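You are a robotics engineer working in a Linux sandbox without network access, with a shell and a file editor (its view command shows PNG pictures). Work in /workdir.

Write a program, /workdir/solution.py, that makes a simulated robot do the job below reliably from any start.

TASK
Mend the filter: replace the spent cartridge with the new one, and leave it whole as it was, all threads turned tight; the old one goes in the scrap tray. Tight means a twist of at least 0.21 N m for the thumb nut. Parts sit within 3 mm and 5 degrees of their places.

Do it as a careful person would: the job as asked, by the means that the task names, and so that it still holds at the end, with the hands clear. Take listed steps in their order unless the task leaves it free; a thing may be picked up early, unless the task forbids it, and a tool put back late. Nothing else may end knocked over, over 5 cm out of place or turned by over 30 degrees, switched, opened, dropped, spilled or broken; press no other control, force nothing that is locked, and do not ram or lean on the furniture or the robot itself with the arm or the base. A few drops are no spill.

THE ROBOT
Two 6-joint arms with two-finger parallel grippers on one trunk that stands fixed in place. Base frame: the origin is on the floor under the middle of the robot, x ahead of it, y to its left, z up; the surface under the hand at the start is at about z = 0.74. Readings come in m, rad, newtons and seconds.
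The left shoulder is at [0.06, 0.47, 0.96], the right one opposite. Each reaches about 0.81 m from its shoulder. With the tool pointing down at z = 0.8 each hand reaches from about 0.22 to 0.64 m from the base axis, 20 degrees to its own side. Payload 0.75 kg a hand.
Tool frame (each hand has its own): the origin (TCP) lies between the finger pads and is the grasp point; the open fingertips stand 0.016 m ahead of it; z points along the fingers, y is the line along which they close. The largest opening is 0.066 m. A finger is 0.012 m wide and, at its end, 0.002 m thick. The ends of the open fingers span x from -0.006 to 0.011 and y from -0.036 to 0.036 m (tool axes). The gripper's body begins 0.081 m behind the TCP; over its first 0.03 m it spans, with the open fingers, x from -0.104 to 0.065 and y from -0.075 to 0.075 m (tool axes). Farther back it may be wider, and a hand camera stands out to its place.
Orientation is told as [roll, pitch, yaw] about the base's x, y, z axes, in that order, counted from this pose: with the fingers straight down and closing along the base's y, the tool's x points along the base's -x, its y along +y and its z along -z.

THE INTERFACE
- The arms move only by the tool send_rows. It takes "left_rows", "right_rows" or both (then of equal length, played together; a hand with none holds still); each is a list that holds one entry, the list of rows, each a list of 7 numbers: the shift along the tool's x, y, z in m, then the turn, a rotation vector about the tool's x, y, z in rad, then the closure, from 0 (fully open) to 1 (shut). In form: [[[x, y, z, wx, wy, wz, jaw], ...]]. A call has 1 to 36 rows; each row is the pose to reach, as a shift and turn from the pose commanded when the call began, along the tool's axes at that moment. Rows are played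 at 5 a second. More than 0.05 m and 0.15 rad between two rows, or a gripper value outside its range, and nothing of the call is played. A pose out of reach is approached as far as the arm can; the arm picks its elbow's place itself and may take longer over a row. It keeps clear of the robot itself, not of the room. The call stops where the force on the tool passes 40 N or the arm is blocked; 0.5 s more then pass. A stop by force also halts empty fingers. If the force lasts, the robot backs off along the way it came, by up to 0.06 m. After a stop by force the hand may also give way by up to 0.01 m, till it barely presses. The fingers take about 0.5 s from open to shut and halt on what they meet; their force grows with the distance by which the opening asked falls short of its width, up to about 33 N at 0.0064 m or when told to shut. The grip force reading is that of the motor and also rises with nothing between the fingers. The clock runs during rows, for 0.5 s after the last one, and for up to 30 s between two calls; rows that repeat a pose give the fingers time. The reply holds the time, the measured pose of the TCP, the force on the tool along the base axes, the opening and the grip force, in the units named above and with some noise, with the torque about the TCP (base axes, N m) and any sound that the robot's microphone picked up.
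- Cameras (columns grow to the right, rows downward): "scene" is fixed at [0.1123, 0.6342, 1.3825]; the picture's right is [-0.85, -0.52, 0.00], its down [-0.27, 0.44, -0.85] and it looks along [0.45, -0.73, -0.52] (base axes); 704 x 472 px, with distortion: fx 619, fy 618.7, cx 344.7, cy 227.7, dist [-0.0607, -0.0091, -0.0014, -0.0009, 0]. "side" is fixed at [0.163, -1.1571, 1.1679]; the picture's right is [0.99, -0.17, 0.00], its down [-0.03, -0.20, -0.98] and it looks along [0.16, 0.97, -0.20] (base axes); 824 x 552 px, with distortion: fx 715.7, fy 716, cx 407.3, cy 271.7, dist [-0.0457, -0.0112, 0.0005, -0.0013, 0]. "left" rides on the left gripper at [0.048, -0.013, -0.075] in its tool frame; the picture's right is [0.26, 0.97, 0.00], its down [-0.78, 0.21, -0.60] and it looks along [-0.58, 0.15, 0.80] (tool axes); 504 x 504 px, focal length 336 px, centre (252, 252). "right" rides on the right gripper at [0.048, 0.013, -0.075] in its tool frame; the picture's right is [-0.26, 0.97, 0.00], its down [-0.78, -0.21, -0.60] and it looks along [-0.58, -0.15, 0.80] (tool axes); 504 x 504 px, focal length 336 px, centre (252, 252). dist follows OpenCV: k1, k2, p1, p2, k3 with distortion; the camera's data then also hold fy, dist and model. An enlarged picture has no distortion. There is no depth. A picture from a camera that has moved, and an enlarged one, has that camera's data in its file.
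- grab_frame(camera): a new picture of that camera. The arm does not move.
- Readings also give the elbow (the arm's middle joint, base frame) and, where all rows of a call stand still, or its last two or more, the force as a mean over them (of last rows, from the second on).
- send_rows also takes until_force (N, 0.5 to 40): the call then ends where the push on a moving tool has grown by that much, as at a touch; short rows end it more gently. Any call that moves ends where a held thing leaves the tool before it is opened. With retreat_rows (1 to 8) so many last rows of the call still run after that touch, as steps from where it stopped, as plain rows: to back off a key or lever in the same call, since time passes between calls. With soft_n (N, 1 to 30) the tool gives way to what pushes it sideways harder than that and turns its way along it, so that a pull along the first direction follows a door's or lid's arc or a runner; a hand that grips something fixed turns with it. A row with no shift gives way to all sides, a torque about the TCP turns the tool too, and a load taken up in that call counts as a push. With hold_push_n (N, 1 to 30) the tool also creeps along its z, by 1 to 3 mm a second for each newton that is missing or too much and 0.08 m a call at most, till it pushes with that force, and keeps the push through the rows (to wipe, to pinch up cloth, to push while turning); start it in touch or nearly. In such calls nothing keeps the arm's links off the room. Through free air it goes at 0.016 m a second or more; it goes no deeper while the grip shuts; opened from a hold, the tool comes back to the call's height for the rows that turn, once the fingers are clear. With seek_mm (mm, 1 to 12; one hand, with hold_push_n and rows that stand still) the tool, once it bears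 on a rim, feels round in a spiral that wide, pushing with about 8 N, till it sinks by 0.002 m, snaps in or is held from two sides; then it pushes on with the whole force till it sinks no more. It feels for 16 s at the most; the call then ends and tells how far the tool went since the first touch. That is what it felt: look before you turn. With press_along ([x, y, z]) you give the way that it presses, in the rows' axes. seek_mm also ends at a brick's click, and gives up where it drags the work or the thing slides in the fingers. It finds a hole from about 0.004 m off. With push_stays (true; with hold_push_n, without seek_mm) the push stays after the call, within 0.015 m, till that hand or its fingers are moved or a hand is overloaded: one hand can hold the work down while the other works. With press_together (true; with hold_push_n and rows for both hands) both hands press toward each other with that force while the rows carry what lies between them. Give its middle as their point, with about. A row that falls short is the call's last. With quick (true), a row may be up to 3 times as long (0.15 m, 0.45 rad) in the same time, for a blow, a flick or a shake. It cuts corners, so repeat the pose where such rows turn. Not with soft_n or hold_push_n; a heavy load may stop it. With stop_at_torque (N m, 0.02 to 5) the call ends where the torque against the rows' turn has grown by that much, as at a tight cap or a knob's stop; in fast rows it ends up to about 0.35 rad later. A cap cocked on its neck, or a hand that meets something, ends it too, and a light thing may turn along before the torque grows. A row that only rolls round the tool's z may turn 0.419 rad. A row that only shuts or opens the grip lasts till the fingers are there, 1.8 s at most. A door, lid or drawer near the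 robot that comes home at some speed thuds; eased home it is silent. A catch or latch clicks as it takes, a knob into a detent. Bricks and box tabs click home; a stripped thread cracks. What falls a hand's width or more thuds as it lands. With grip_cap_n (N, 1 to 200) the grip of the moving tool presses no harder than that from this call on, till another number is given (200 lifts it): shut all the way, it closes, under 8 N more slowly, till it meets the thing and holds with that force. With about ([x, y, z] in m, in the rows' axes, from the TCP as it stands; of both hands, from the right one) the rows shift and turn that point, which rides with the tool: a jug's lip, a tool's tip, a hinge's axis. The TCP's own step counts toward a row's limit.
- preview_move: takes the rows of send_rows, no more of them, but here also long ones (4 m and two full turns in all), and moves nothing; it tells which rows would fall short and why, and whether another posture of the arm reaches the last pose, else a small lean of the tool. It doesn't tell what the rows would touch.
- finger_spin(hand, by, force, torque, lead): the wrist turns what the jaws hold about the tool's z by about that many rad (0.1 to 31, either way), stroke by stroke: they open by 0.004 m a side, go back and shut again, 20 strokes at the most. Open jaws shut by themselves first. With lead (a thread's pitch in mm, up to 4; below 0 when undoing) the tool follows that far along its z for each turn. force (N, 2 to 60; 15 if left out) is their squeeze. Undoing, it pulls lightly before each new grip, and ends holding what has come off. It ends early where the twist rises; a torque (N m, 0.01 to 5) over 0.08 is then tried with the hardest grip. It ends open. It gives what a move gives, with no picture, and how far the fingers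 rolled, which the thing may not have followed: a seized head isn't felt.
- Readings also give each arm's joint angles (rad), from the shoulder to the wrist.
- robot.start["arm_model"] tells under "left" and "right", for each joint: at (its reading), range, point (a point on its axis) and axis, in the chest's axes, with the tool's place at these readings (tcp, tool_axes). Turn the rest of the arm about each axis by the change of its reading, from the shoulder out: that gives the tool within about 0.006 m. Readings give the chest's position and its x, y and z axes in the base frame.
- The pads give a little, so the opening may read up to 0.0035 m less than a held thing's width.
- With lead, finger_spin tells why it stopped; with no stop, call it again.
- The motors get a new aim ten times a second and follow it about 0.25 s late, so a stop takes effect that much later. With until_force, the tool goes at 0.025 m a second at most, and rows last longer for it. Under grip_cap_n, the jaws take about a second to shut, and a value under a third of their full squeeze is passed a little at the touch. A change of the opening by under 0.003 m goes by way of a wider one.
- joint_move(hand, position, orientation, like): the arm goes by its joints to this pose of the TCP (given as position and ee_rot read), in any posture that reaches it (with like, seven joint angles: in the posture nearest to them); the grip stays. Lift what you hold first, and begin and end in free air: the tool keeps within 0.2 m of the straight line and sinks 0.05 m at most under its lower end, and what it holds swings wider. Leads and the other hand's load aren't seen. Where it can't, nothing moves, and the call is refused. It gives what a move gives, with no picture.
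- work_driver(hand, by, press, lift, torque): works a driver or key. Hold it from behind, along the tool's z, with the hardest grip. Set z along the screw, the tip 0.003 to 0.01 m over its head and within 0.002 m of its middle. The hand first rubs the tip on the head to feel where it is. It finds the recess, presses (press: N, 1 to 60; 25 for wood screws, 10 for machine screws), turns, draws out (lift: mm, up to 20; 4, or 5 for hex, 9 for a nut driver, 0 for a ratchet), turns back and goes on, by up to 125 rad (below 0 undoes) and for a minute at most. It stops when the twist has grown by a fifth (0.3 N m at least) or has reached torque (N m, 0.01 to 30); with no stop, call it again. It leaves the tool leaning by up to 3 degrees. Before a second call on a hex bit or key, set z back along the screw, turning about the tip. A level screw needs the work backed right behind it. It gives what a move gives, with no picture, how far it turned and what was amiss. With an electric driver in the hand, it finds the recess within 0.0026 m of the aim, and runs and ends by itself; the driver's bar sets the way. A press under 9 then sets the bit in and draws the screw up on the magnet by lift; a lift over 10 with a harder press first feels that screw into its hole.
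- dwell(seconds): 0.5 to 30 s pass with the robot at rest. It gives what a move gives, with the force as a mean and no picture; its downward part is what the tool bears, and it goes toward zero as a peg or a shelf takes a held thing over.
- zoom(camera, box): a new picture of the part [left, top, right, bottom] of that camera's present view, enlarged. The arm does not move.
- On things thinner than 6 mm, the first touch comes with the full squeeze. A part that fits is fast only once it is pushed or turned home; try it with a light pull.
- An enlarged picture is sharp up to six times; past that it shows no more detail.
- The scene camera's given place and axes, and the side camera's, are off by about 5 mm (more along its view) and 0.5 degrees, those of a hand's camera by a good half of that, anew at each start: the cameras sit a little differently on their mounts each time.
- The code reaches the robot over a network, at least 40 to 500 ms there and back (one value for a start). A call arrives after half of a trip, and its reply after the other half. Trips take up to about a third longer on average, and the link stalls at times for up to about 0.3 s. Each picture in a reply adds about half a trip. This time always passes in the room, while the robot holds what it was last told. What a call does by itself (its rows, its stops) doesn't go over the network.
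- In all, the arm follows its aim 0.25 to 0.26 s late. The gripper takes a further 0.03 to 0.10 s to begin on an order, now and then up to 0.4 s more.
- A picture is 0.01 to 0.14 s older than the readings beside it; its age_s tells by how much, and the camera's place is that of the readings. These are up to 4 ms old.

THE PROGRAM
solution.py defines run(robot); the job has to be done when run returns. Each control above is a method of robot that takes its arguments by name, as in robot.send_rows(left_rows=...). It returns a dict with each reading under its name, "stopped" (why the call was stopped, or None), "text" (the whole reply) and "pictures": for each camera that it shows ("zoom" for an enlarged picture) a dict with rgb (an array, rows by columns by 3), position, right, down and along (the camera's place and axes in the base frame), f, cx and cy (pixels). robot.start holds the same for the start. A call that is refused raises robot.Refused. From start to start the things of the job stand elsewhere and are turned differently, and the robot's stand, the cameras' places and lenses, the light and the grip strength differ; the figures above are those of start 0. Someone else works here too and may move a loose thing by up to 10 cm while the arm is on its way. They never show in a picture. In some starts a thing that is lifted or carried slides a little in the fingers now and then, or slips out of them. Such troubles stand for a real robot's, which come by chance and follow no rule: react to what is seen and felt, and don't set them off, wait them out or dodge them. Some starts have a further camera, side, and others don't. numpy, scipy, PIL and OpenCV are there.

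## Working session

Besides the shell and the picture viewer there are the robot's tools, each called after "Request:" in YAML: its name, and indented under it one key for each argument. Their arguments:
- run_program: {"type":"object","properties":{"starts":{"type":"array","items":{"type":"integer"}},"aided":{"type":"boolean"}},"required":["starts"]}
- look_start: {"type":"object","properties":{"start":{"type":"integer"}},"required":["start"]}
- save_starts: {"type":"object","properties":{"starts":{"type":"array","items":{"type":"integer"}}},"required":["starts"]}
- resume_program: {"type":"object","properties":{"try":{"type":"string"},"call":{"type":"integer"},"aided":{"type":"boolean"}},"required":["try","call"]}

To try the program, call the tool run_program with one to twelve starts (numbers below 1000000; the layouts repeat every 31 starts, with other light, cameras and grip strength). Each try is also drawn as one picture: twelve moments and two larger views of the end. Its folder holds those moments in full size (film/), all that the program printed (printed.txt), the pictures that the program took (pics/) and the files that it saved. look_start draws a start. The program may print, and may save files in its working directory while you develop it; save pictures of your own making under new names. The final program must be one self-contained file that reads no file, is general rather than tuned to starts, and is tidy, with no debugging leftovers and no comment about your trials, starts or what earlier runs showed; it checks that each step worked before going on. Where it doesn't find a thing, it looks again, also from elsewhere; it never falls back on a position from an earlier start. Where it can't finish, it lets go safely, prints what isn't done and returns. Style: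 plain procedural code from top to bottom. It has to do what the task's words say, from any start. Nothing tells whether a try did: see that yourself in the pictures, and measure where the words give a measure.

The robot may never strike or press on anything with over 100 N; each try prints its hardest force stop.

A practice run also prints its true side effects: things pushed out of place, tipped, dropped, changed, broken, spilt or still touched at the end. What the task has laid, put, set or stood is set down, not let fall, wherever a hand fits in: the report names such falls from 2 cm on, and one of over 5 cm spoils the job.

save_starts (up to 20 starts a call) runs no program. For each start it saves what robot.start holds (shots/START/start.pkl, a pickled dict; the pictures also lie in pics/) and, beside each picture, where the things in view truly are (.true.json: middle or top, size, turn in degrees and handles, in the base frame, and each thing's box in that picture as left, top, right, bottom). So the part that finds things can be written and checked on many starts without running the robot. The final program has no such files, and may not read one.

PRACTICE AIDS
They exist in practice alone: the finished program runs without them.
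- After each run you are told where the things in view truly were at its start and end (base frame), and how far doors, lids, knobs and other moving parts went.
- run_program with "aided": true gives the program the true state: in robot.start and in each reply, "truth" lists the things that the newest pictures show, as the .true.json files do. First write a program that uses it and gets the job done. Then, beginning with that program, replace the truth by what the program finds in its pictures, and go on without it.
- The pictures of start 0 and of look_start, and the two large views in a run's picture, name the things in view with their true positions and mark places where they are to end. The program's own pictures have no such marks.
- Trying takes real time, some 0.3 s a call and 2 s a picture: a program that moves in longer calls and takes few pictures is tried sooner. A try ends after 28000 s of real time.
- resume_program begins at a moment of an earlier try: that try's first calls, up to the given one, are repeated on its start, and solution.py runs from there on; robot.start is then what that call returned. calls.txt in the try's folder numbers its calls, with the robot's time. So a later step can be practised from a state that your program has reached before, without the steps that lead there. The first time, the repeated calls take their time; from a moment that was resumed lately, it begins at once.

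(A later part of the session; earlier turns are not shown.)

Request:
run_program:
  starts: [1,2,4,21,27,18,19,23,36,47,55,57]
  aided: true

```text
start 1: the program ran to its end; ended at 526 s after 308 calls; force stops 0; side effects: none; picture: runs/023_start1/film.png
truly, at the start (base frame, m): new cartridge middle [0.356, 0.128, 0.787], turned -97.0 degrees; filter bell middle [0.433, -0.03, 0.822], turned -90.0 degrees; thumb nut middle [0.433, -0.03, 0.884], turned -90.0 degrees; spent cartridge middle [0.433, -0.03, 0.817], turned -90.0 degrees; scrap top [0.423, -0.245, 0.744], turned -90.0 degrees; scrap tray middle [0.423, -0.245, 0.754], turned -90.0 degrees; plunger knob middle [0.353, 0.325, 0.752], turned -90.0 degrees; locking collar middle [0.448, 0.325, 0.751], turned -90.0 degrees; spout middle [0.552, 0.337, 0.787], turned -90.0 degrees; plunger knob middle [0.353, 0.42, 0.752], turned -90.0 degrees; locking collar middle [0.448, 0.42, 0.751], turned -90.0 degrees; spout middle [0.552, 0.393, 0.787], turned -90.0 degrees
truly, at the end (base frame, m): new cartridge middle [0.433, -0.03, 0.817], turned -100.0 degrees; filter bell middle [0.433, -0.03, 0.822], turned -84.0 degrees; thumb nut middle [0.433, -0.03, 0.884], turned 135.0 degrees; spent cartridge middle [0.422, -0.243, 0.791], turned -107.0 degrees; scrap top [0.423, -0.245, 0.744], turned -90.0 degrees; plunger knob middle [0.353, 0.325, 0.752], turned -90.0 degrees; plunger knob middle [0.353, 0.42, 0.752], turned -90.0 degrees; locking collar middle [0.448, 0.325, 0.751], turned -90.0 degrees; scrap tray middle [0.423, -0.245, 0.754], turned -90.0 degrees; locking collar middle [0.448, 0.42, 0.751], turned -90.0 degrees; spout middle [0.552, 0.337, 0.787], turned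 -90.0 degrees; spout middle [0.552, 0.393, 0.787], turned -90.0 degrees; spout holder middle [0.578, 0.365, 0.752], turned -90.0 degrees; cane sugar box middle [0.348, -0.612, 0.755], turned 3.0 degrees; shipping label middle [0.531, -0.592, 0.815], turned -90.0 degrees; label feeder middle [0.564, -0.592, 0.777], turned -90.0 degrees
Trying again: stopped in row 12 (right hand): the held thing left the tool; the commanded pose is now the measured one
The thumb nut was tightened with 0.35 N m.

start 2: the program ran to its end; ended at 597 s after 300 calls; force stops 0; side effects: none; picture: runs/023_start2/film.png
truly, at the start (base frame, m): new cartridge middle [0.303, 0.061, 0.787], turned -25.0 degrees; filter bell middle [0.433, 0.07, 0.822], turned -90.0 degrees; thumb nut middle [0.433, 0.07, 0.884], turned -90.0 degrees; spent cartridge middle [0.433, 0.07, 0.817], turned -90.0 degrees; scrap top [0.423, -0.145, 0.744], turned -90.0 degrees; scrap tray middle [0.423, -0.145, 0.754], turned -90.0 degrees
truly, at the end (base frame, m): new cartridge middle [0.433, 0.07, 0.817], turned -13.0 degrees; filter bell middle [0.433, 0.069, 0.822], turned -92.0 degrees; thumb nut middle [0.433, 0.07, 0.884], turned 130.0 degrees; spent cartridge middle [0.436, -0.14, 0.791], turned -104.0 degrees; scrap top [0.423, -0.145, 0.744], turned -90.0 degrees; plunger knob middle [0.353, 0.425, 0.752], turned -90.0 degrees; locking collar middle [0.448, 0.425, 0.751], turned -90.0 degrees; cane sugar box middle [0.348, -0.512, 0.755], turned 3.0 degrees; shipping label middle [0.531, -0.492, 0.815], turned -90.0 degrees; plunger knob middle [0.353, 0.52, 0.752], turned -90.0 degrees; scrap tray middle [0.423, -0.145, 0.754], turned -90.0 degrees; spout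 middle [0.552, 0.437, 0.787], turned -90.0 degrees; locking collar middle [0.448, 0.52, 0.751], turned -90.0 degrees; spout middle [0.552, 0.493, 0.787], turned -90.0 degrees; label feeder middle [0.564, -0.492, 0.777], turned -90.0 degrees; drip coffee box middle [0.348, -0.607, 0.761], turned -2.0 degrees
Trying again: stopped in row 10 (right hand): the held thing left the tool; the commanded pose is now the measured one
The thumb nut was tightened with 0.35 N m.

start 4: the program ran to its end; ended at 482 s after 280 calls; force stops 0; side effects: none; picture: runs/023_start4/film.png
truly, at the start (base frame, m): new cartridge middle [0.478, 0.342, 0.787], turned 87.0 degrees; filter bell middle [0.483, 0.07, 0.822], turned -90.0 degrees; thumb nut middle [0.483, 0.07, 0.884], turned -90.0 degrees; spent cartridge middle [0.483, 0.07, 0.817], turned -90.0 degrees; scrap top [0.473, -0.145, 0.744], turned -90.0 degrees; scrap tray middle [0.473, -0.145, 0.754], turned -90.0 degrees; plunger knob middle [0.403, 0.425, 0.752], turned -90.0 degrees; locking collar middle [0.498, 0.425, 0.751], turned -90.0 degrees; plunger knob middle [0.403, 0.52, 0.752], turned -90.0 degrees; spout middle [0.602, 0.437, 0.787], turned -90.0 degrees
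truly, at the end (base frame, m): new cartridge middle [0.483, 0.07, 0.817], turned 58.0 degrees; filter bell middle [0.483, 0.069, 0.822], turned -90.0 degrees; thumb nut middle [0.483, 0.07, 0.884], turned 133.0 degrees; spent cartridge middle [0.483, -0.141, 0.791], turned -105.0 degrees; scrap top [0.473, -0.145, 0.744], turned -90.0 degrees; plunger knob middle [0.403, 0.425, 0.752], turned -90.0 degrees; cane sugar box middle [0.398, -0.512, 0.755], turned 3.0 degrees; locking collar middle [0.498, 0.425, 0.751], turned -90.0 degrees; plunger knob middle [0.403, 0.52, 0.752], turned -90.0 degrees; scrap tray middle [0.473, -0.145, 0.754], turned -90.0 degrees; shipping label middle [0.581, -0.492, 0.815], turned -90.0 degrees; locking collar middle [0.498, 0.52, 0.751], turned -90.0 degrees; spout middle [0.602, 0.437, 0.787], turned -90.0 degrees; drip coffee box middle [0.398, -0.607, 0.761], turned -2.0 degrees; spout middle [0.602, 0.493, 0.787], turned -90.0 degrees; label feeder middle [0.614, -0.492, 0.777], turned -90.0 degrees
The thumb nut was tightened with 0.38 N m.

start 21: the program ran to its end; ended at 513 s after 263 calls; force stops 0; side effects: none; picture: runs/023_start21/film.png
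truly, at the start (base frame, m): new cartridge middle [0.336, 0.043, 0.787], turned -139.0 degrees; filter bell middle [0.433, 0.12, 0.822], turned -90.0 degrees; thumb nut middle [0.433, 0.12, 0.884], turned -90.0 degrees; spent cartridge middle [0.433, 0.12, 0.817], turned -90.0 degrees; scrap top [0.423, -0.095, 0.744], turned -90.0 degrees; scrap tray middle [0.423, -0.095, 0.754], turned -90.0 degrees; leaflet middle [0.687, 0.034, 0.873], turned -90.0 degrees; plunger knob middle [0.353, 0.475, 0.752], turned -90.0 degrees
truly, at the end (base frame, m): new cartridge middle [0.433, 0.12, 0.817], turned -124.0 degrees; filter bell middle [0.433, 0.12, 0.822], turned -89.0 degrees; thumb nut middle [0.433, 0.12, 0.884], turned 133.0 degrees; spent cartridge middle [0.429, -0.092, 0.791], turned -101.0 degrees; scrap top [0.423, -0.095, 0.744], turned -90.0 degrees; cane sugar box middle [0.348, -0.462, 0.755], turned 3.0 degrees; plunger knob middle [0.353, 0.475, 0.752], turned -90.0 degrees; shipping label middle [0.531, -0.442, 0.815], turned -90.0 degrees; locking collar middle [0.448, 0.475, 0.751], turned -90.0 degrees; drip coffee box middle [0.348, -0.557, 0.761], turned -2.0 degrees; label feeder middle [0.564, -0.442, 0.777], turned -90.0 degrees; plunger knob middle [0.353, 0.57, 0.752], turned -90.0 degrees; spout middle [0.552, 0.487, 0.787], turned -90.0 degrees; scrap tray middle [0.423, -0.095, 0.754], turned -90.0 degrees; cocoa tin middle [0.468, -0.567, 0.76], turned -90.0 degrees; locking collar middle [0.448, 0.57, 0.751], turned -90.0 degrees
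The thumb nut was tightened with 0.36 N m.

start 27: the program ran to its end; ended at 594 s after 296 calls; force stops 0; side effects: none; picture: runs/023_start27/film.png
truly, at the start (base frame, m): new cartridge middle [0.286, 0.105, 0.787], turned -8.0 degrees; filter bell middle [0.433, 0.02, 0.822], turned -90.0 degrees; thumb nut middle [0.433, 0.02, 0.884], turned -90.0 degrees; spent cartridge middle [0.433, 0.02, 0.817], turned -90.0 degrees; scrap top [0.423, -0.195, 0.744], turned -90.0 degrees; scrap tray middle [0.423, -0.195, 0.754], turned -90.0 degrees; plunger knob middle [0.353, 0.375, 0.752], turned -90.0 degrees; leaflet middle [0.661, 0.043, 0.873], turned -90.0 degrees; locking collar middle [0.448, 0.375, 0.751], turned -90.0 degrees; spout middle [0.552, 0.387, 0.787], turned -90.0 degrees
truly, at the end (base frame, m): new cartridge middle [0.433, 0.02, 0.817], turned 2.0 degrees; filter bell middle [0.433, 0.021, 0.822], turned -93.0 degrees; thumb nut middle [0.433, 0.02, 0.884], turned 128.0 degrees; spent cartridge middle [0.43, -0.193, 0.791], turned -106.0 degrees; scrap top [0.423, -0.195, 0.744], turned -90.0 degrees; plunger knob middle [0.353, 0.375, 0.752], turned -90.0 degrees; locking collar middle [0.448, 0.375, 0.751], turned -90.0 degrees; plunger knob middle [0.353, 0.47, 0.752], turned -90.0 degrees; scrap tray middle [0.423, -0.195, 0.754], turned -90.0 degrees; spout middle [0.552, 0.387, 0.787], turned -90.0 degrees; locking collar middle [0.448, 0.47, 0.751], turned -90.0 degrees; spout middle [0.552, 0.443, 0.787], turned -90.0 degrees; cane sugar box middle [0.348, -0.562, 0.755], turned 3.0 degrees; shipping label middle [0.531, -0.542, 0.815], turned -90.0 degrees; spout holder middle [0.578, 0.415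, 0.752], turned -90.0 degrees; label feeder middle [0.564, -0.542, 0.777], turned -90.0 degrees
The thumb nut was tightened with 0.36 N m.

start 18: the program ran to its end; ended at 481 s after 267 calls; force stops 0; side effects: none; picture: runs/023_start18/film.png
truly, at the start (base frame, m): new cartridge middle [0.281, 0.051, 0.787], turned 34.0 degrees; filter bell middle [0.383, -0.08, 0.822], turned -90.0 degrees; thumb nut middle [0.383, -0.08, 0.884], turned -90.0 degrees; spent cartridge middle [0.383, -0.08, 0.817], turned -90.0 degrees; scrap top [0.373, -0.295, 0.744], turned -90.0 degrees; scrap tray middle [0.373, -0.295, 0.754], turned -90.0 degrees; plunger knob middle [0.303, 0.275, 0.752], turned -90.0 degrees; locking collar middle [0.398, 0.275, 0.751], turned -90.0 degrees; spout middle [0.502, 0.287, 0.787], turned -90.0 degrees
truly, at the end (base frame, m): new cartridge middle [0.383, -0.08, 0.817], turned 16.0 degrees; filter bell middle [0.383, -0.081, 0.822], turned -89.0 degrees; thumb nut middle [0.383, -0.08, 0.884], turned 135.0 degrees; spent cartridge middle [0.376, -0.297, 0.791], turned -112.0 degrees; scrap top [0.373, -0.295, 0.744], turned -90.0 degrees; plunger knob middle [0.303, 0.275, 0.752], turned -90.0 degrees; plunger knob middle [0.303, 0.37, 0.752], turned -90.0 degrees; locking collar middle [0.398, 0.275, 0.751], turned -90.0 degrees; scrap tray middle [0.373, -0.295, 0.754], turned -90.0 degrees; locking collar middle [0.398, 0.37, 0.751], turned -90.0 degrees; spout middle [0.502, 0.343, 0.787], turned -90.0 degrees; spout middle [0.502, 0.287, 0.787], turned -90.0 degrees; spout holder middle [0.528, 0.315, 0.752], turned -90.0 degrees; shipping label middle [0.481, -0.642, 0.815], turned -90.0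 degrees; cane sugar box middle [0.298, -0.662, 0.755], turned 3.0 degrees; label feeder middle [0.514, -0.642, 0.777], turned -90.0 degrees
The thumb nut was tightened with 0.36 N m.

start 19: the program ran to its end; ended at 485 s after 284 calls; force stops 0; side effects: none; picture: runs/023_start19/film.png
truly, at the start (base frame, m): new cartridge middle [0.332, 0.075, 0.787], turned 86.0 degrees; filter bell middle [0.383, -0.08, 0.822], turned -90.0 degrees; thumb nut middle [0.383, -0.08, 0.884], turned -90.0 degrees; spent cartridge middle [0.383, -0.08, 0.817], turned -90.0 degrees; scrap top [0.373, -0.295, 0.744], turned -90.0 degrees; scrap tray middle [0.373, -0.295, 0.754], turned -90.0 degrees; leaflet middle [0.617, -0.075, 0.873], turned -91.0 degrees; plunger knob middle [0.303, 0.275, 0.752], turned -90.0 degrees; locking collar middle [0.398, 0.275, 0.751], turned -90.0 degrees; spout middle [0.502, 0.287, 0.787], turned -90.0 degrees; shipping label middle [0.481, -0.642, 0.815], turned -90.0 degrees; plunger knob middle [0.303, 0.37, 0.752], turned -90.0 degrees
truly, at the end (base frame, m): new cartridge middle [0.384, -0.08, 0.817], turned 73.0 degrees; filter bell middle [0.383, -0.08, 0.822], turned -84.0 degrees; thumb nut middle [0.383, -0.08, 0.884], turned 153.0 degrees; spent cartridge middle [0.373, -0.298, 0.791], turned -112.0 degrees; scrap top [0.373, -0.295, 0.744], turned -90.0 degrees; plunger knob middle [0.303, 0.275, 0.752], turned -90.0 degrees; plunger knob middle [0.303, 0.37, 0.752], turned -90.0 degrees; locking collar middle [0.398, 0.275, 0.751], turned -90.0 degrees; locking collar middle [0.398, 0.37, 0.751], turned -90.0 degrees; scrap tray middle [0.373, -0.295, 0.754], turned -90.0 degrees;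 spout middle [0.502, 0.343, 0.787], turned -90.0 degrees; spout middle [0.502, 0.287, 0.787], turned -90.0 degrees; spout holder middle [0.528, 0.315, 0.752], turned -90.0 degrees; shipping label middle [0.481, -0.642, 0.815], turned -90.0 degrees; cane sugar box middle [0.298, -0.662, 0.755], turned 3.0 degrees; leaflet middle [0.617, -0.075, 0.873], turned -91.0 degrees
Trying again: stopped in row 9 (right hand): the held thing left the tool; the commanded pose is now the measured one
The thumb nut was tightened with 0.36 N m.

start 23: the program ran to its end; ended at 544 s after 265 calls; force stops 0; side effects: none; picture: runs/023_start23/film.png
truly, at the start (base frame, m): new cartridge middle [0.454, 0.131, 0.787], turned -180.0 degrees; filter bell middle [0.433, -0.03, 0.822], turned -90.0 degrees; thumb nut middle [0.433, -0.03, 0.884], turned -90.0 degrees; spent cartridge middle [0.433, -0.03, 0.817], turned -90.0 degrees; scrap top [0.423, -0.245, 0.744], turned -90.0 degrees; scrap tray middle [0.423, -0.245, 0.754], turned -90.0 degrees; plunger knob middle [0.353, 0.325, 0.752], turned -90.0 degrees
truly, at the end (base frame, m): new cartridge middle [0.433, -0.03, 0.817], turned 166.0 degrees; filter bell middle [0.433, -0.03, 0.822], turned -89.0 degrees; thumb nut middle [0.433, -0.03, 0.884], turned 136.0 degrees; spent cartridge middle [0.42, -0.244, 0.791], turned -107.0 degrees; scrap top [0.423, -0.245, 0.744], turned -90.0 degrees; plunger knob middle [0.353, 0.325, 0.752], turned -90.0 degrees; locking collar middle [0.448, 0.325, 0.751], turned -90.0 degrees; scrap tray middle [0.423, -0.245, 0.754], turned -90.0 degrees; locking collar middle [0.448, 0.42, 0.751], turned -90.0 degrees; spout middle [0.552, 0.337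, 0.787], turned -90.0 degrees; spout middle [0.552, 0.393, 0.787], turned -90.0 degrees; spout holder middle [0.578, 0.365, 0.752], turned -90.0 degrees; cane sugar box middle [0.348, -0.612, 0.755], turned 3.0 degrees; shipping label middle [0.531, -0.592, 0.815], turned -90.0 degrees; label feeder middle [0.564, -0.592, 0.777], turned -90.0 degrees
The thumb nut was tightened with 0.35 N m.

start 36: the program ran to its end; ended at 544 s after 274 calls; force stops 0; side effects: none; picture: runs/023_start36/film.png
truly, at the start (base frame, m): new cartridge middle [0.449, 0.383, 0.787], turned 120.0 degrees; filter bell middle [0.433, 0.12, 0.822], turned -90.0 degrees; thumb nut middle [0.433, 0.12, 0.884], turned -90.0 degrees; spent cartridge middle [0.433, 0.12, 0.817], turned -90.0 degrees; scrap top [0.423, -0.095, 0.744], turned -90.0 degrees; scrap tray middle [0.423, -0.095, 0.754], turned -90.0 degrees
truly, at the end (base frame, m): new cartridge middle [0.433, 0.12, 0.817], turned 88.0 degrees; filter bell middle [0.433, 0.119, 0.822], turned -89.0 degrees; thumb nut middle [0.433, 0.12, 0.884], turned 133.0 degrees; spent cartridge middle [0.43, -0.089, 0.791], turned -102.0 degrees; scrap top [0.423, -0.095, 0.744], turned -90.0 degrees; cane sugar box middle [0.348, -0.462, 0.755], turned 3.0 degrees; plunger knob middle [0.353, 0.475, 0.752], turned -90.0 degrees; shipping label middle [0.531, -0.442, 0.815], turned -90.0 degrees; locking collar middle [0.448, 0.475, 0.751], turned -90.0 degrees; drip coffee box middle [0.348, -0.557, 0.761], turned -2.0 degrees; label feeder middle [0.564, -0.442, 0.777], turned -90.0 degrees; spout middle [0.552, 0.487, 0.787], turned -90.0 degrees; scrap tray middle [0.423, -0.095, 0.754], turned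 -90.0 degrees; locking collar middle [0.448, 0.57, 0.751], turned -90.0 degrees; cocoa tin middle [0.468, -0.567, 0.76], turned -90.0 degrees; spout middle [0.552, 0.543, 0.787], turned -90.0 degrees
truly, parts that move: brown carton left bottom flap turns from 90 (shut) to 0 (open) degrees: 0 at the start, 0 to 0 on the way, 0 at the end
The thumb nut was tightened with 0.38 N m.

start 47: the program ran to its end; ended at 667 s after 437 calls; force stops 0; side effects: none; picture: runs/023_start47/film.png
truly, at the start (base frame, m): new cartridge middle [0.472, 0.258, 0.787], turned 108.0 degrees; filter bell middle [0.483, 0.07, 0.822], turned -90.0 degrees; thumb nut middle [0.483, 0.07, 0.884], turned -90.0 degrees; spent cartridge middle [0.483, 0.07, 0.817], turned -90.0 degrees; scrap top [0.473, -0.145, 0.744], turned -90.0 degrees; scrap tray middle [0.473, -0.145, 0.754], turned -90.0 degrees; plunger knob middle [0.403, 0.425, 0.752], turned -90.0 degrees; locking collar middle [0.498, 0.425, 0.751], turned -90.0 degrees
truly, at the end (base frame, m): new cartridge middle [0.484, 0.07, 0.817], turned 92.0 degrees; filter bell middle [0.484, 0.07, 0.822], turned -89.0 degrees; thumb nut middle [0.483, 0.07, 0.884], turned 118.0 degrees; spent cartridge middle [0.489, -0.141, 0.791], turned -109.0 degrees; scrap top [0.474, -0.144, 0.744], turned -90.0 degrees; plunger knob middle [0.403, 0.425, 0.752], turned -90.0 degrees; locking collar middle [0.498, 0.425, 0.751], turned -90.0 degrees; plunger knob middle [0.403, 0.52, 0.752], turned -90.0 degrees; cane sugar box middle [0.398, -0.512, 0.755], turned 3.0 degrees; scrap tray middle [0.474, -0.144, 0.754], turned -90.0 degrees; shipping label middle [0.581, -0.492, 0.815], turned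 -90.0 degrees; locking collar middle [0.498, 0.52, 0.751], turned -90.0 degrees; spout middle [0.602, 0.437, 0.787], turned -90.0 degrees; drip coffee box middle [0.398, -0.607, 0.761], turned -2.0 degrees; spout middle [0.602, 0.493, 0.787], turned -90.0 degrees; label feeder middle [0.614, -0.492, 0.777], turned -90.0 degrees
Trying again: the spent cartridge has come down on something
Trying again: the spent cartridge has come down on something
Trying again: the spent cartridge has come down on something
Trying again: the spent cartridge has come down on something
The thumb nut was tightened with 0.37 N m.

start 55: the program ran to its end; ended at 570 s after 263 calls; force stops 0; side effects: none; picture: runs/023_start55/film.png
truly, at the start (base frame, m): new cartridge middle [0.338, 0.181, 0.787], turned -112.0 degrees; filter bell middle [0.383, -0.08, 0.822], turned -90.0 degrees; thumb nut middle [0.383, -0.08, 0.884], turned -90.0 degrees; spent cartridge middle [0.383, -0.08, 0.817], turned -90.0 degrees; scrap top [0.373, -0.295, 0.744], turned -90.0 degrees; scrap tray middle [0.373, -0.295, 0.754], turned -90.0 degrees; plunger knob middle [0.303, 0.275, 0.752], turned -90.0 degrees; locking collar middle [0.398, 0.275, 0.751], turned -90.0 degrees; spout middle [0.502, 0.287, 0.787], turned -90.0 degrees; plunger knob middle [0.303, 0.37, 0.752], turned -90.0 degrees
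truly, at the end (base frame, m): new cartridge middle [0.383, -0.08, 0.817], turned -90.0 degrees; filter bell middle [0.384, -0.08, 0.822], turned -90.0 degrees; thumb nut middle [0.383, -0.08, 0.884], turned 137.0 degrees; spent cartridge middle [0.375, -0.296, 0.791], turned -112.0 degrees; scrap top [0.373, -0.295, 0.744], turned -90.0 degrees; plunger knob middle [0.303, 0.37, 0.752], turned -90.0 degrees; plunger knob middle [0.303, 0.275, 0.752], turned -90.0 degrees; locking collar middle [0.398, 0.37, 0.751], turned -90.0 degrees; scrap tray middle [0.373, -0.295, 0.754], turned -90.0 degrees; locking collar middle [0.398, 0.275, 0.751], turned -90.0 degrees; spout middle [0.502, 0.343, 0.787], turned -90.0 degrees; spout middle [0.502, 0.287, 0.787], turned -90.0 degrees; spout holder middle [0.528, 0.315, 0.752], turned -90.0 degrees; shipping label middle [0.481, -0.642, 0.815], turned -90.0 degrees; cane sugar box middle [0.298, -0.662, 0.755], turned 3.0 degrees
The thumb nut was tightened with 0.37 N m.

start 57: the program ran to its end; ended at 489 s after 280 calls; force stops 0; side effects: none; picture: runs/023_start57/film.png
truly, at the start (base frame, m): new cartridge middle [0.334, 0.268, 0.787], turned -102.0 degrees; filter bell middle [0.433, 0.07, 0.822], turned -90.0 degrees; thumb nut middle [0.433, 0.07, 0.884], turned -90.0 degrees; spent cartridge middle [0.433, 0.07, 0.817], turned -90.0 degrees; scrap top [0.423, -0.145, 0.744], turned -90.0 degrees; scrap tray middle [0.423, -0.145, 0.754], turned -90.0 degrees; plunger knob middle [0.353, 0.425, 0.752], turned -90.0 degrees; locking collar middle [0.448, 0.425, 0.751], turned -90.0 degrees
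truly, at the end (base frame, m): new cartridge middle [0.433, 0.07, 0.817], turned -113.0 degrees; filter bell middle [0.433, 0.07, 0.822], turned -85.0 degrees; thumb nut middle [0.433, 0.07, 0.884], turned 131.0 degrees; spent cartridge middle [0.43, -0.142, 0.791], turned -104.0 degrees; scrap top [0.423, -0.145, 0.744], turned -90.0 degrees; plunger knob middle [0.353, 0.425, 0.752], turned -90.0 degrees; locking collar middle [0.448, 0.425, 0.751], turned -90.0 degrees; cane sugar box middle [0.348, -0.512, 0.755], turned 3.0 degrees; shipping label middle [0.531, -0.492, 0.815], turned -90.0 degrees; plunger knob middle [0.353, 0.52, 0.752], turned -90.0 degrees; scrap tray middle [0.423, -0.145, 0.754], turned -90.0 degrees; spout middle [0.552, 0.437, 0.787], turned -90.0 degrees; locking collar middle [0.448, 0.52, 0.751], turned -90.0 degrees; spout middle [0.552, 0.493, 0.787], turned -90.0 degrees; label feeder middle [0.564, -0.492, 0.777], turned -90.0 degrees; drip coffee box middle [0.348, -0.607, 0.761], turned -2.0 degrees
Trying again: the filter bell is not where it was
The thumb nut was tightened with 0.38 N m.
```

```bash
cd /workdir; awk '/mark step2/{f=1} /mark step3/{f=0} f' runs/023_start47/dbg.txt | grep -vE "candidate|tray fit|^  hand|truth" | cut -c1-150 | sed -n '5,42p'; echo; grep -h "  down" runs/023_start*/dbg.txt | sed 's/.*low //' | awk '{printf "%d ", $1*1000}'; echo; grep -B4 -A3 "Trying" runs/023_start57/dbg.txt | cut -c1-200
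```

```text
  see spent [0.1, 0.0, 0.0, 10.6, -11.4] match 0.71 258 lean 0.02 low 0.031
  see spent [-0.1, -0.7, 0.6, 8.3, -8.8] match 0.66 289 lean 0.01 low 0.032
      TRUE spent [0.0, 0.0, 77.0] yaw -90.0 tilt 0 mine-true [-1.6, -1.5, 1.8] t 212.3
  grip spent [0.1, -0.2, -0.0, 0.4, -13.5] match 0.37 259 w 0.0454 tilt 0.68
      TRUE spent [0.0, -1.0, 197.0] yaw -91.0 tilt 0 mine-true [-2.5, -1.2, 18.1] t 215.8
  grip spent [1.3, -1.1, 10.2, -17.7, 11.4] match 0.28 324 w 0.0451 tilt 0.66
  grip spent [1.2, -1.1, 10.3, -17.9, 19.8] match 0.27 326 w 0.0451 tilt 0.66
      TRUE spent [-2.0, -207.0, 201.0] yaw -107.0 tilt 13 mine-true [-11.4, -7.6, 17.1] t 219.6
  ground ruddy 0 None
  swing [0.66 0.29 1.85 0.02 0.28 0.1 ] [ 0.    0.01  0.    0.01  0.01 -0.01] None 222.0
  swing [0.66 0.41 1.89 0.03 0.11 0.09] [ 0.    0.01  0.   -0.01  0.01  0.02] None 222.9
  swing [0.66 0.4  1.89 0.03 0.12 0.09] [-0.    0.02  0.01 -0.    0.01  0.  ] None 223.7
  grip spent [10.0, -0.7, -4.5, -13.3, -111.4] match 0.26 264 w 0.0451 tilt 0.66
  grip spent [4.2, -0.5, 11.6, -6.9, -6.4] match 0.26 337 w 0.0451 tilt 0.66
      TRUE spent [-2.0, -205.0, 59.0] yaw -107.0 tilt 12 mine-true [-10.8, -8.8, 17.9] t 223.7
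  swing [0.66 0.44 1.9  0.03 0.08 0.09] [-0.   -0.   -0.   -0.06  0.    0.06] None 224.8
  swing [0.66 0.48 1.91 0.04 0.03 0.08] [-0.   -0.02 -0.01 -0.02 -0.01  0.01] None 225.6
  swing [0.66 0.47 1.9  0.04 0.04 0.09] [-0.   -0.01 -0.    0.01 -0.01 -0.02] None 226.3
  down [12.5, 7.7, 18.5] low 0.0173 [ 0.9  -0.6  11.2  -0.07 -0.11  0.  ]
Trying again: the spent cartridge has come down on something
  swing [0.66 0.43 1.88 0.04 0.03 0.07] [-0.    0.03  0.01  0.01  0.01 -0.02] None 227.3
  swing [0.66 0.33 1.85 0.04 0.15 0.07] [ 0.    0.04  0.01  0.01  0.   -0.02] None 228.2
  swing [0.66 0.25 1.81 0.04 0.28 0.07] [ 0.    0.04  0.02 -0.02 -0.    0.02] None 229.1
  grip spent [0.1, -0.1, 7.3, 7.9, 47.8] match 0.42 314 w 0.0447 tilt 0.66
      TRUE spent [4.0, -204.0, 199.0] yaw -108.0 tilt 5 mine-true [-4.1, -3.1, 24.0] t 231.0
  grip spent [2.9, -0.1, 1.5, -4.6, -10.9] match 0.41 334 w 0.0448 tilt 0.71
      TRUE spent [1.0, -213.0, 193.0] yaw -109.0 tilt 9 mine-true [-5.3, -3.2, 25.9] t 255.6
  ground ruddy 0 None
  swing [0.65 0.29 1.9  0.02 0.18 0.1 ] [ 0.    0.01  0.01 -0.    0.    0.  ] None 257.9
  swing [0.64 0.42 1.95 0.04 0.02 0.08] [-0.    0.    0.   -0.06  0.01  0.06] None 258.8
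  swing [0.65 0.4  1.94 0.04 0.02 0.09] [-0.    0.02  0.01 -0.05 -0.    0.05] None 259.6
  grip spent [-0.1, -0.1, 0.8, -4.3, -6.2] match 0.36 335 w 0.0448 tilt 0.70
      TRUE spent [-1.0, -216.0, 54.0] yaw -109.0 tilt 8 mine-true [-3.5, -5.3, 26.6] t 259.6
  swing [ 0.64  0.42  1.95 -0.01  0.01  0.13] [ 0.  0.  0.  0. -0. -0.] None 260.6
  swing [ 0.65  0.46  1.95  0.04 -0.02  0.08] [-0.   -0.01 -0.   -0.03 -0.    0.02] None 261.4
  swing [ 0.65  0.5   1.94  0.05 -0.06  0.09] [-0.   -0.03 -0.01  0.   -0.   -0.01] None 262.2
  swing [ 0.65  0.48  1.94  0.04 -0.05  0.08] [-0.   -0.02 -0.01 -0.05 -0.01  0.05] None 263.0
  down [15.4, 11.6, 26.0] low 0.0244 [-2.3  -1.5  17.3   0.09 -0.11  0.  ]

0 1 1 0 2 0 0 1 0 0 0 7 -1 1 1 0 1 0 0 1 1 -1 2 0 3 1 2 1 1 17 24 20 17 12 0 2 0 0 1 0 
grip bell left cost 0.20 tilt 0.15 roll -0.00 lean 0.00 [-116.1, -77.5, 52.8]
  hand left fix [0.3, -0.0, -0.1, -0.9, 2.0, -0.5] match 0.58 403
  step [0.0, 0.0, 0.0]
  see bell [5.4, 7.8, -0.6, -4.4, 6.4] match 0.04 228 lean 0.01 low 0.000
Trying again: the filter bell is not where it was
   truth [('new cartridge', [0.433, 0.07, 0.817], 0), ('filter bell', [0.281, -0.057, 0.792], 0), ('thumb nut', [0.429, 0.223, 0.75], 0), ('spent cartridge', [0.43, -0.142, 0.791], 0), ('scrap tray', 
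  hand left fix [0.3, 0.1, -0.2, -0.0, -0.0, -0.0] match 0.58 402
  see bell [-6.7, -2.8, -2.3, -2.9, -2.4] match 0.21 234 lean 0.00 low 0.031
```

```bash
cd /workdir && wc -l src/*.py && cat src/a_head.py src/b_arm.py
```

```text
   94 src/a_head.py
  247 src/b_arm.py
  211 src/c_see.py
  189 src/d_shapes.py
  277 src/e_look.py
  279 src/f_hand.py
  181 src/f_plan.py
  234 src/g_job.py
   23 src/y_ck.py
   21 src/z_dbg.py
 1756 total
"""Replace the cartridge of the water filter.

The nut and the bell are taken off and stood on the table, the spent cartridge is set in the
scrap tray, and the new cartridge, the bell and the nut go on in that order. The arms' readings
are corrected by fitting the outline of the filter in the hand cameras, which also show how a
part sits in the fingers. Lengths are in metres, angles in radians.
"""
from itertools import groupby, product

import cv2
import numpy as np
from scipy.spatial.transform import Rotation
import pickle  #D

HANDS = ('left', 'right')
OTHER = {'left': 'right', 'right': 'left'}
TABLE = 0.74
UP = np.array([0.0, 0.0, 1.0])
DOWN = np.diag([-1.0, 1.0, -1.0])
NAMES = {'base': 'filter', 'nut': 'thumb nut', 'bell': 'filter bell', 'spent': 'spent cartridge',
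         'new': 'new cartridge', 'tray': 'scrap tray'}


class Unfinished(Exception):
    """The job cannot be carried further."""


class Mishap(Exception):
    """A step went wrong in a way that another try may mend."""


# ---------------------------------------------------------------- poses

def turn(vector):
    return Rotation.from_rotvec(vector).as_matrix()


def turn_vector(matrix):
    return Rotation.from_matrix(matrix).as_rotvec()


def pose(position, rotation=np.eye(3)):
    T = np.eye(4)
    T[:3, :3], T[:3, 3] = rotation, position
    return T


def inverse(T):
    return pose(-T[:3, :3].T @ T[:3, 3], T[:3, :3].T)


def apply(T, points):
    return points @ T[:3, :3].T + T[:3, 3]


def nudge(x):
    return pose(x[:3], turn(x[3:]))


def between(A, B):
    """The shift and turn that lead from pose A to pose B, in A's axes."""
    D = inverse(A) @ B
    return np.r_[D[:3, 3], turn_vector(D[:3, :3])]


def shifted(T, shift):
    return pose(T[:3, 3] + shift, T[:3, :3])


def at_height(T, z):
    return shifted(T, UP * (z - T[2, 3]))


def lean(T):
    return np.arccos(np.clip(T[2, 2], -1, 1))


def yaw_of(T):
    return np.arctan2(T[1, 0], T[0, 0])


def upright(T):
    return pose(T[:3, 3], turn(UP * yaw_of(T)))


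def gap(a, b):
    return np.hypot(a[0] - b[0], a[1] - b[1])


def nearest_rotation(columns):
    U, _, V = np.linalg.svd(np.array(columns).T)
    return U @ V


# ---------------------------------------------------------------- arms

JOINTS = [0, 1, 3, 4, 5, 6]
FRICTION = np.array([3.0, 14.0, 7.0, 3.0, 4.0, 3.0]) * 1e-3    # half the dead band of each joint
GIVE = np.array([0.0, 36.0, 24.0, 15.0, 15.0, 0.0]) * 1e-3      # each joint's sag per metre of lever
OPENING = 0.066
REACH = 0.598       # from shoulder to wrist
STRAIGHT = 0.28     # with less bend in the wrist, rows cannot be followed
SAFE_HEIGHT = TABLE + 0.2


def make_arm(start, hand):
    model, chest = start['arm_model'][hand], np.array(start['chest position'])
    axes = np.array(model['axis'])[JOINTS]
    tool = pose(np.array(model['tcp']) + chest, nearest_rotation(model['tool_axes']))
    return {'at': np.array(model['at'])[JOINTS], 'points': np.array(model['point'])[JOINTS] + chest,
            'axes': axes / np.linalg.norm(axes, axis=1, keepdims=True), 'spin': np.sign(axes[5] @ tool[:3, 2]),
            'tool': tool, 'command': tool,
            'error': np.zeros(9), 'mount': np.eye(4), 'jaw': 0.0, 'holds': None, 'astray': True}


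def forward(arm, q):
    """The tool's pose and the Jacobian at joint angles q."""
    T, axes, points = np.eye(4), [], []
    for axis, point, angle in zip(arm['axes'], arm['points'], q - arm['at']):
        axes.append(T[:3, :3] @ axis)
        points.append(apply(T, point))
        R = cv2.Rodrigues(axis * angle)[0]
        T = T @ pose(point - R @ point, R)
    T = T @ arm['tool']
    return T, np.vstack([np.cross(axes, T[:3, 3] - np.array(points)).T, np.array(axes).T])


def miss(goal, T):
    return np.r_[goal[:3, 3] - T[:3, 3], turn_vector(goal[:3, :3] @ T[:3, :3].T)]


def backward(arm, goal, q):
    """Joint angles near q for a pose; the forearm is kept from rolling where the wrist is straight."""
    weight = np.r_[1, 1, 1, 0.1, 0.1, 0.1]
    q = q.copy()
    for _ in range(40):
        T, J = forward(arm, q)
        J = J * weight[:, None]
        keep = np.diag([0, 0, 0, 1e-3 * np.exp(-(q[4] / STRAIGHT) ** 2), 0, 0])
        step = np.linalg.solve(J.T @ J + keep + 1e-6 * np.eye(6),
                               J.T @ (miss(goal, T) * weight) - keep @ q)
        q += step * min(1.0, 0.3 / (np.abs(step).max() + 1e-12))
        q[2] = max(q[2], 0.25)
        if np.abs(step).max() < 1e-5:
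            break
    return q


def true_pose(arm, q=None, error=None):
    q = arm['q'] if q is None else q
    error = arm['error'] if error is None else error
    return shifted(forward(arm, q + error[:6])[0], error[6:])


def joints_for(arm, goal, q):
    offsets, shift = arm['error'][:6], arm['error'][6:]
    return backward(arm, shifted(goal, -shift), q + offsets) - offsets


def note(S, reply):
    """Keeps the readings of a reply; the joint angles are sharpened with the finer tool pose."""
    for hand in HANDS:
        arm = S[hand]
        q = np.array(reply[hand + '_joint angles'])[JOINTS]
        read = pose(reply[hand + '_position'],
                    Rotation.from_euler('xyz', reply[hand + '_ee_rot']).as_matrix() @ DOWN)
        T, J = forward(arm, q)
        weight = np.r_[4, 4, 4, 1, 1, 1]
        J = J * weight[:, None]
        arm['q'] = q + np.linalg.solve(J.T @ J + np.eye(6), J.T @ (miss(read, T) * weight))
        arm['read'] = read
        arm['width'], arm['squeeze'] = reply[hand + '_gripper_width'], reply[hand + '_finger_force']
        arm['wrench'] = np.r_[reply.get(hand + '_mean force', reply[hand + '_force']),
                              reply[hand + '_torque']]
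        if arm['holds']:
            S['at'][arm['holds']] = true_pose(arm) @ arm['grip']
    S['reply'] = reply  #D
    return reply


def sag(arm, q):
    return -GIVE * forward(arm, q)[1][2]


def heading(arm, position):
    away = position[..., :2] - arm['points'][1, :2]
    return np.arctan2(away[..., 1], away[..., 0])


def tool_pose(arm, position, tilt):
    """The tool at a position, pointing down and leaning away from its shoulder by tilt."""
    return pose(position, turn(UP * heading(arm, position)) @ turn([0, -tilt, 0]) @ DOWN)


def to_wrist(arm, T):
    """The way from the shoulder to the wrist with the tool at T."""
    return T[:3, 3] - 0.2 * T[:3, 2] - arm['error'][6:] - arm['points'][1]


def stretch(arm, T):
    return np.linalg.norm(to_wrist(arm, T))


def wrist_bend(arm, T):
    """The angle between the forearm and the tool at T."""
    x, y, z = to_wrist(arm, T)
    dip = np.arccos(min(stretch(arm, T) / 0.606, 1)) - np.arctan2(z, np.hypot(x, y))
    forearm = (turn(UP * np.arctan2(y, x)) @ turn([0, dip, 0]))[:, 0]
    return np.arccos(np.clip(forearm @ T[:3, 2], -1, 1))


def least_tilt(arm, position):
    """The least tilt with which the arm reaches a position with some ease."""
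    return next((tilt for tilt in np.arange(0, 1.3, 0.01)
                 if stretch(arm, tool_pose(arm, position, tilt)) < REACH - 0.012), 1.3)


def within_reach(arm, T, pivot):
    """The pose T, leant about a pivot by as little as brings it within reach."""
    sideways = turn(UP * heading(arm, T[:3, 3]))[:, 1]
    for extra in np.arange(0, 1.0, 0.004):
        leant = pose(pivot, turn(-extra * sideways)) @ pose(-pivot) @ T
        if stretch(arm, leant) < REACH:
            break
    return leant


def swing(S, hand, aim):
    """Goes to a posture by the joints. After that the commanded pose is known."""
    arm = S[hand]
    T = forward(arm, aim)[0]
    angles = Rotation.from_matrix(T[:3, :3] @ DOWN).as_euler('xyz')
    reply = note(S, S['robot'].joint_move(hand=hand, position=T[:3, 3].tolist(), orientation=angles.tolist(),
                                          like=np.insert(aim, 2, 0.0).tolist()))
    arm.update(command=T, aim=aim, astray=bool(reply['stopped']))
    print('  swing', np.round(aim, 2), np.round(arm['q'] - aim, 2), reply['stopped'], reply['time'])  #D
    if reply['stopped']:
        raise Mishap(reply['stopped'])


def send(S, hand, rows, **options):
    """Sends rows and keeps track of the commanded pose. Returns the reason for a stop, or None."""
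    arm = S[hand]
    reply = note(S, S['robot'].send_rows(**{hand + '_rows': [np.array(rows).tolist()]}, **options))
    stopped = reply['stopped'] or ('a pose was out of reach' if 'out of reach' in reply['text'] else None)
    if stopped:
        print('STOP', reply['text'].splitlines()[-3:], reply['time'])  #D
        arm.update(command=forward(arm, arm['q'] - sag(arm, arm['q']))[0], astray=True)
    else:
        arm['command'] = arm['command'] @ nudge(np.array(rows[-1][:6]))
    arm['aim'] = backward(arm, arm['command'], arm['q'])
    LOG.append(dict(kind='move', hand=hand, q=arm['q'], aim=arm['aim'], w=arm['wrench'], t=reply['time'], stopped=stopped, squeeze=arm['squeeze'], holds=arm['holds'], tcp=true_pose(arm), call=S['robot'].calls, width=arm['width'], text=reply['text'] if stopped or 'heard' in reply else ''))  #D
    if 'heard' in reply: print('SOUND', reply['heard'], reply['time'])  #D
    return stopped


def play(S, hand, aims):
    """Sends the rows that lead through some postures."""
    arm = S[hand]
    poses, last = [], arm['command']
    for q in aims:
        step = between(last, forward(arm, q)[0])
        count = int(max(np.linalg.norm(step[:3]) / 0.047, np.linalg.norm(step[3:]) / 0.14)) + 1
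        poses += [last @ nudge(step * k / count) for k in range(1, count + 1)]
        last = poses[-1]
    for first in range(0, len(poses), 36):
        stopped = send(S, hand, [[*between(arm['command'], T), arm['jaw']] for T in poses[first:first + 36]])
        if stopped:
            raise Mishap(stopped)


def follow(S, hand, path):
    """Takes the joints along a path, leading each by its friction, and leaves them at rest."""
    arm = S[hand]
    path = np.array([arm['q']] + path)
    leads = np.clip(np.diff(path, axis=0) / 4e-4, -1, 1) * FRICTION
    aims = [q - sag(arm, q) + lead for q, lead in zip(path, [leads[0], *leads])]
    aims += [aims[-1], aims[-1], aims[-1] - leads[-1]]
    for straight, part in groupby(aims, lambda q: abs(q[4]) < STRAIGHT):
        if straight:
            for q in reversed(list(part)[::-3]):
                try:
                    swing(S, hand, q)
                except S['robot'].Refused:
                    play(S, hand, [q])
        else:
            play(S, hand, part)


def move(S, hand, *goals, pace=0.03):
    """Moves the true tool in straight lines through the goals, by at most pace a row."""
    arm = S[hand]
    T, q, path = true_pose(arm), arm['q'], []
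    for goal in goals:
        step = between(T, goal)
        count = int(max(np.linalg.norm(step[:3]) / pace, np.linalg.norm(step[3:]) / 0.11)) + 1
        for k in range(1, count + 1):
            waypoint = T @ nudge(step * k / count)
            q = joints_for(arm, within_reach(arm, waypoint, waypoint[:3, 3]), q)
            path.append(q)
        T = goal
    follow(S, hand, path)


def settle(S, hand, goal, within=0.0015, tries=3):
    """Repeats a move until the readings agree with the goal; its height may be twice as far off."""
    for _ in range(tries):
        if np.linalg.norm((goal - true_pose(S[hand]))[:3, 3] * [1, 1, 0.5]) < within:
            break
        move(S, hand, goal, pace=0.012)


def travel(S, hand, goal):
    """Takes a hand to a pose by a way that leads over everything on the table."""
    arm = S[hand]
    here = true_pose(arm)
    height = SAFE_HEIGHT + (SHAPES[arm['holds']]['pad'] if arm['holds'] else 0)
    ways = [at_height(T, height) for T in (here, goal) if T[2, 3] < height]
    if arm['astray'] or abs(arm['aim'][5]) > 1.0:
        move(S, hand, at_height(here, max(here[2, 3], height)))
        above = arm['read'][:3, 3] + 0.02 * UP
        swing(S, hand, backward(arm, tool_pose(arm, above, least_tilt(arm, above) + 0.1), arm['q']))
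        ways = [at_height(goal, max(goal[2, 3], height))]
    elif gap(here[:3, 3], goal[:3, 3]) < 0.03 and np.linalg.norm(between(here, goal)[3:]) < 0.5:
        ways = []
    move(S, hand, *ways, goal)


def set_jaw(S, hand, opening):
    S[hand]['jaw'] = 1 - opening / OPENING
    send(S, hand, [[0, 0, 0, 0, 0, 0, S[hand]['jaw']]] * 3)


def roll_to(S, hand, angle, step=0.41, **options):
    """Rolls the wrist to an angle; greater is clockwise from behind. Returns the reason for a stop."""
    arm = S[hand]
    way = angle - arm['spin'] * arm['aim'][5]
    angles = np.linspace(0, way, int(abs(way) / step) + 2)[1:]
    return send(S, hand, [[0, 0, 0, 0, 0, a, arm['jaw']] for a in angles], **options)
```

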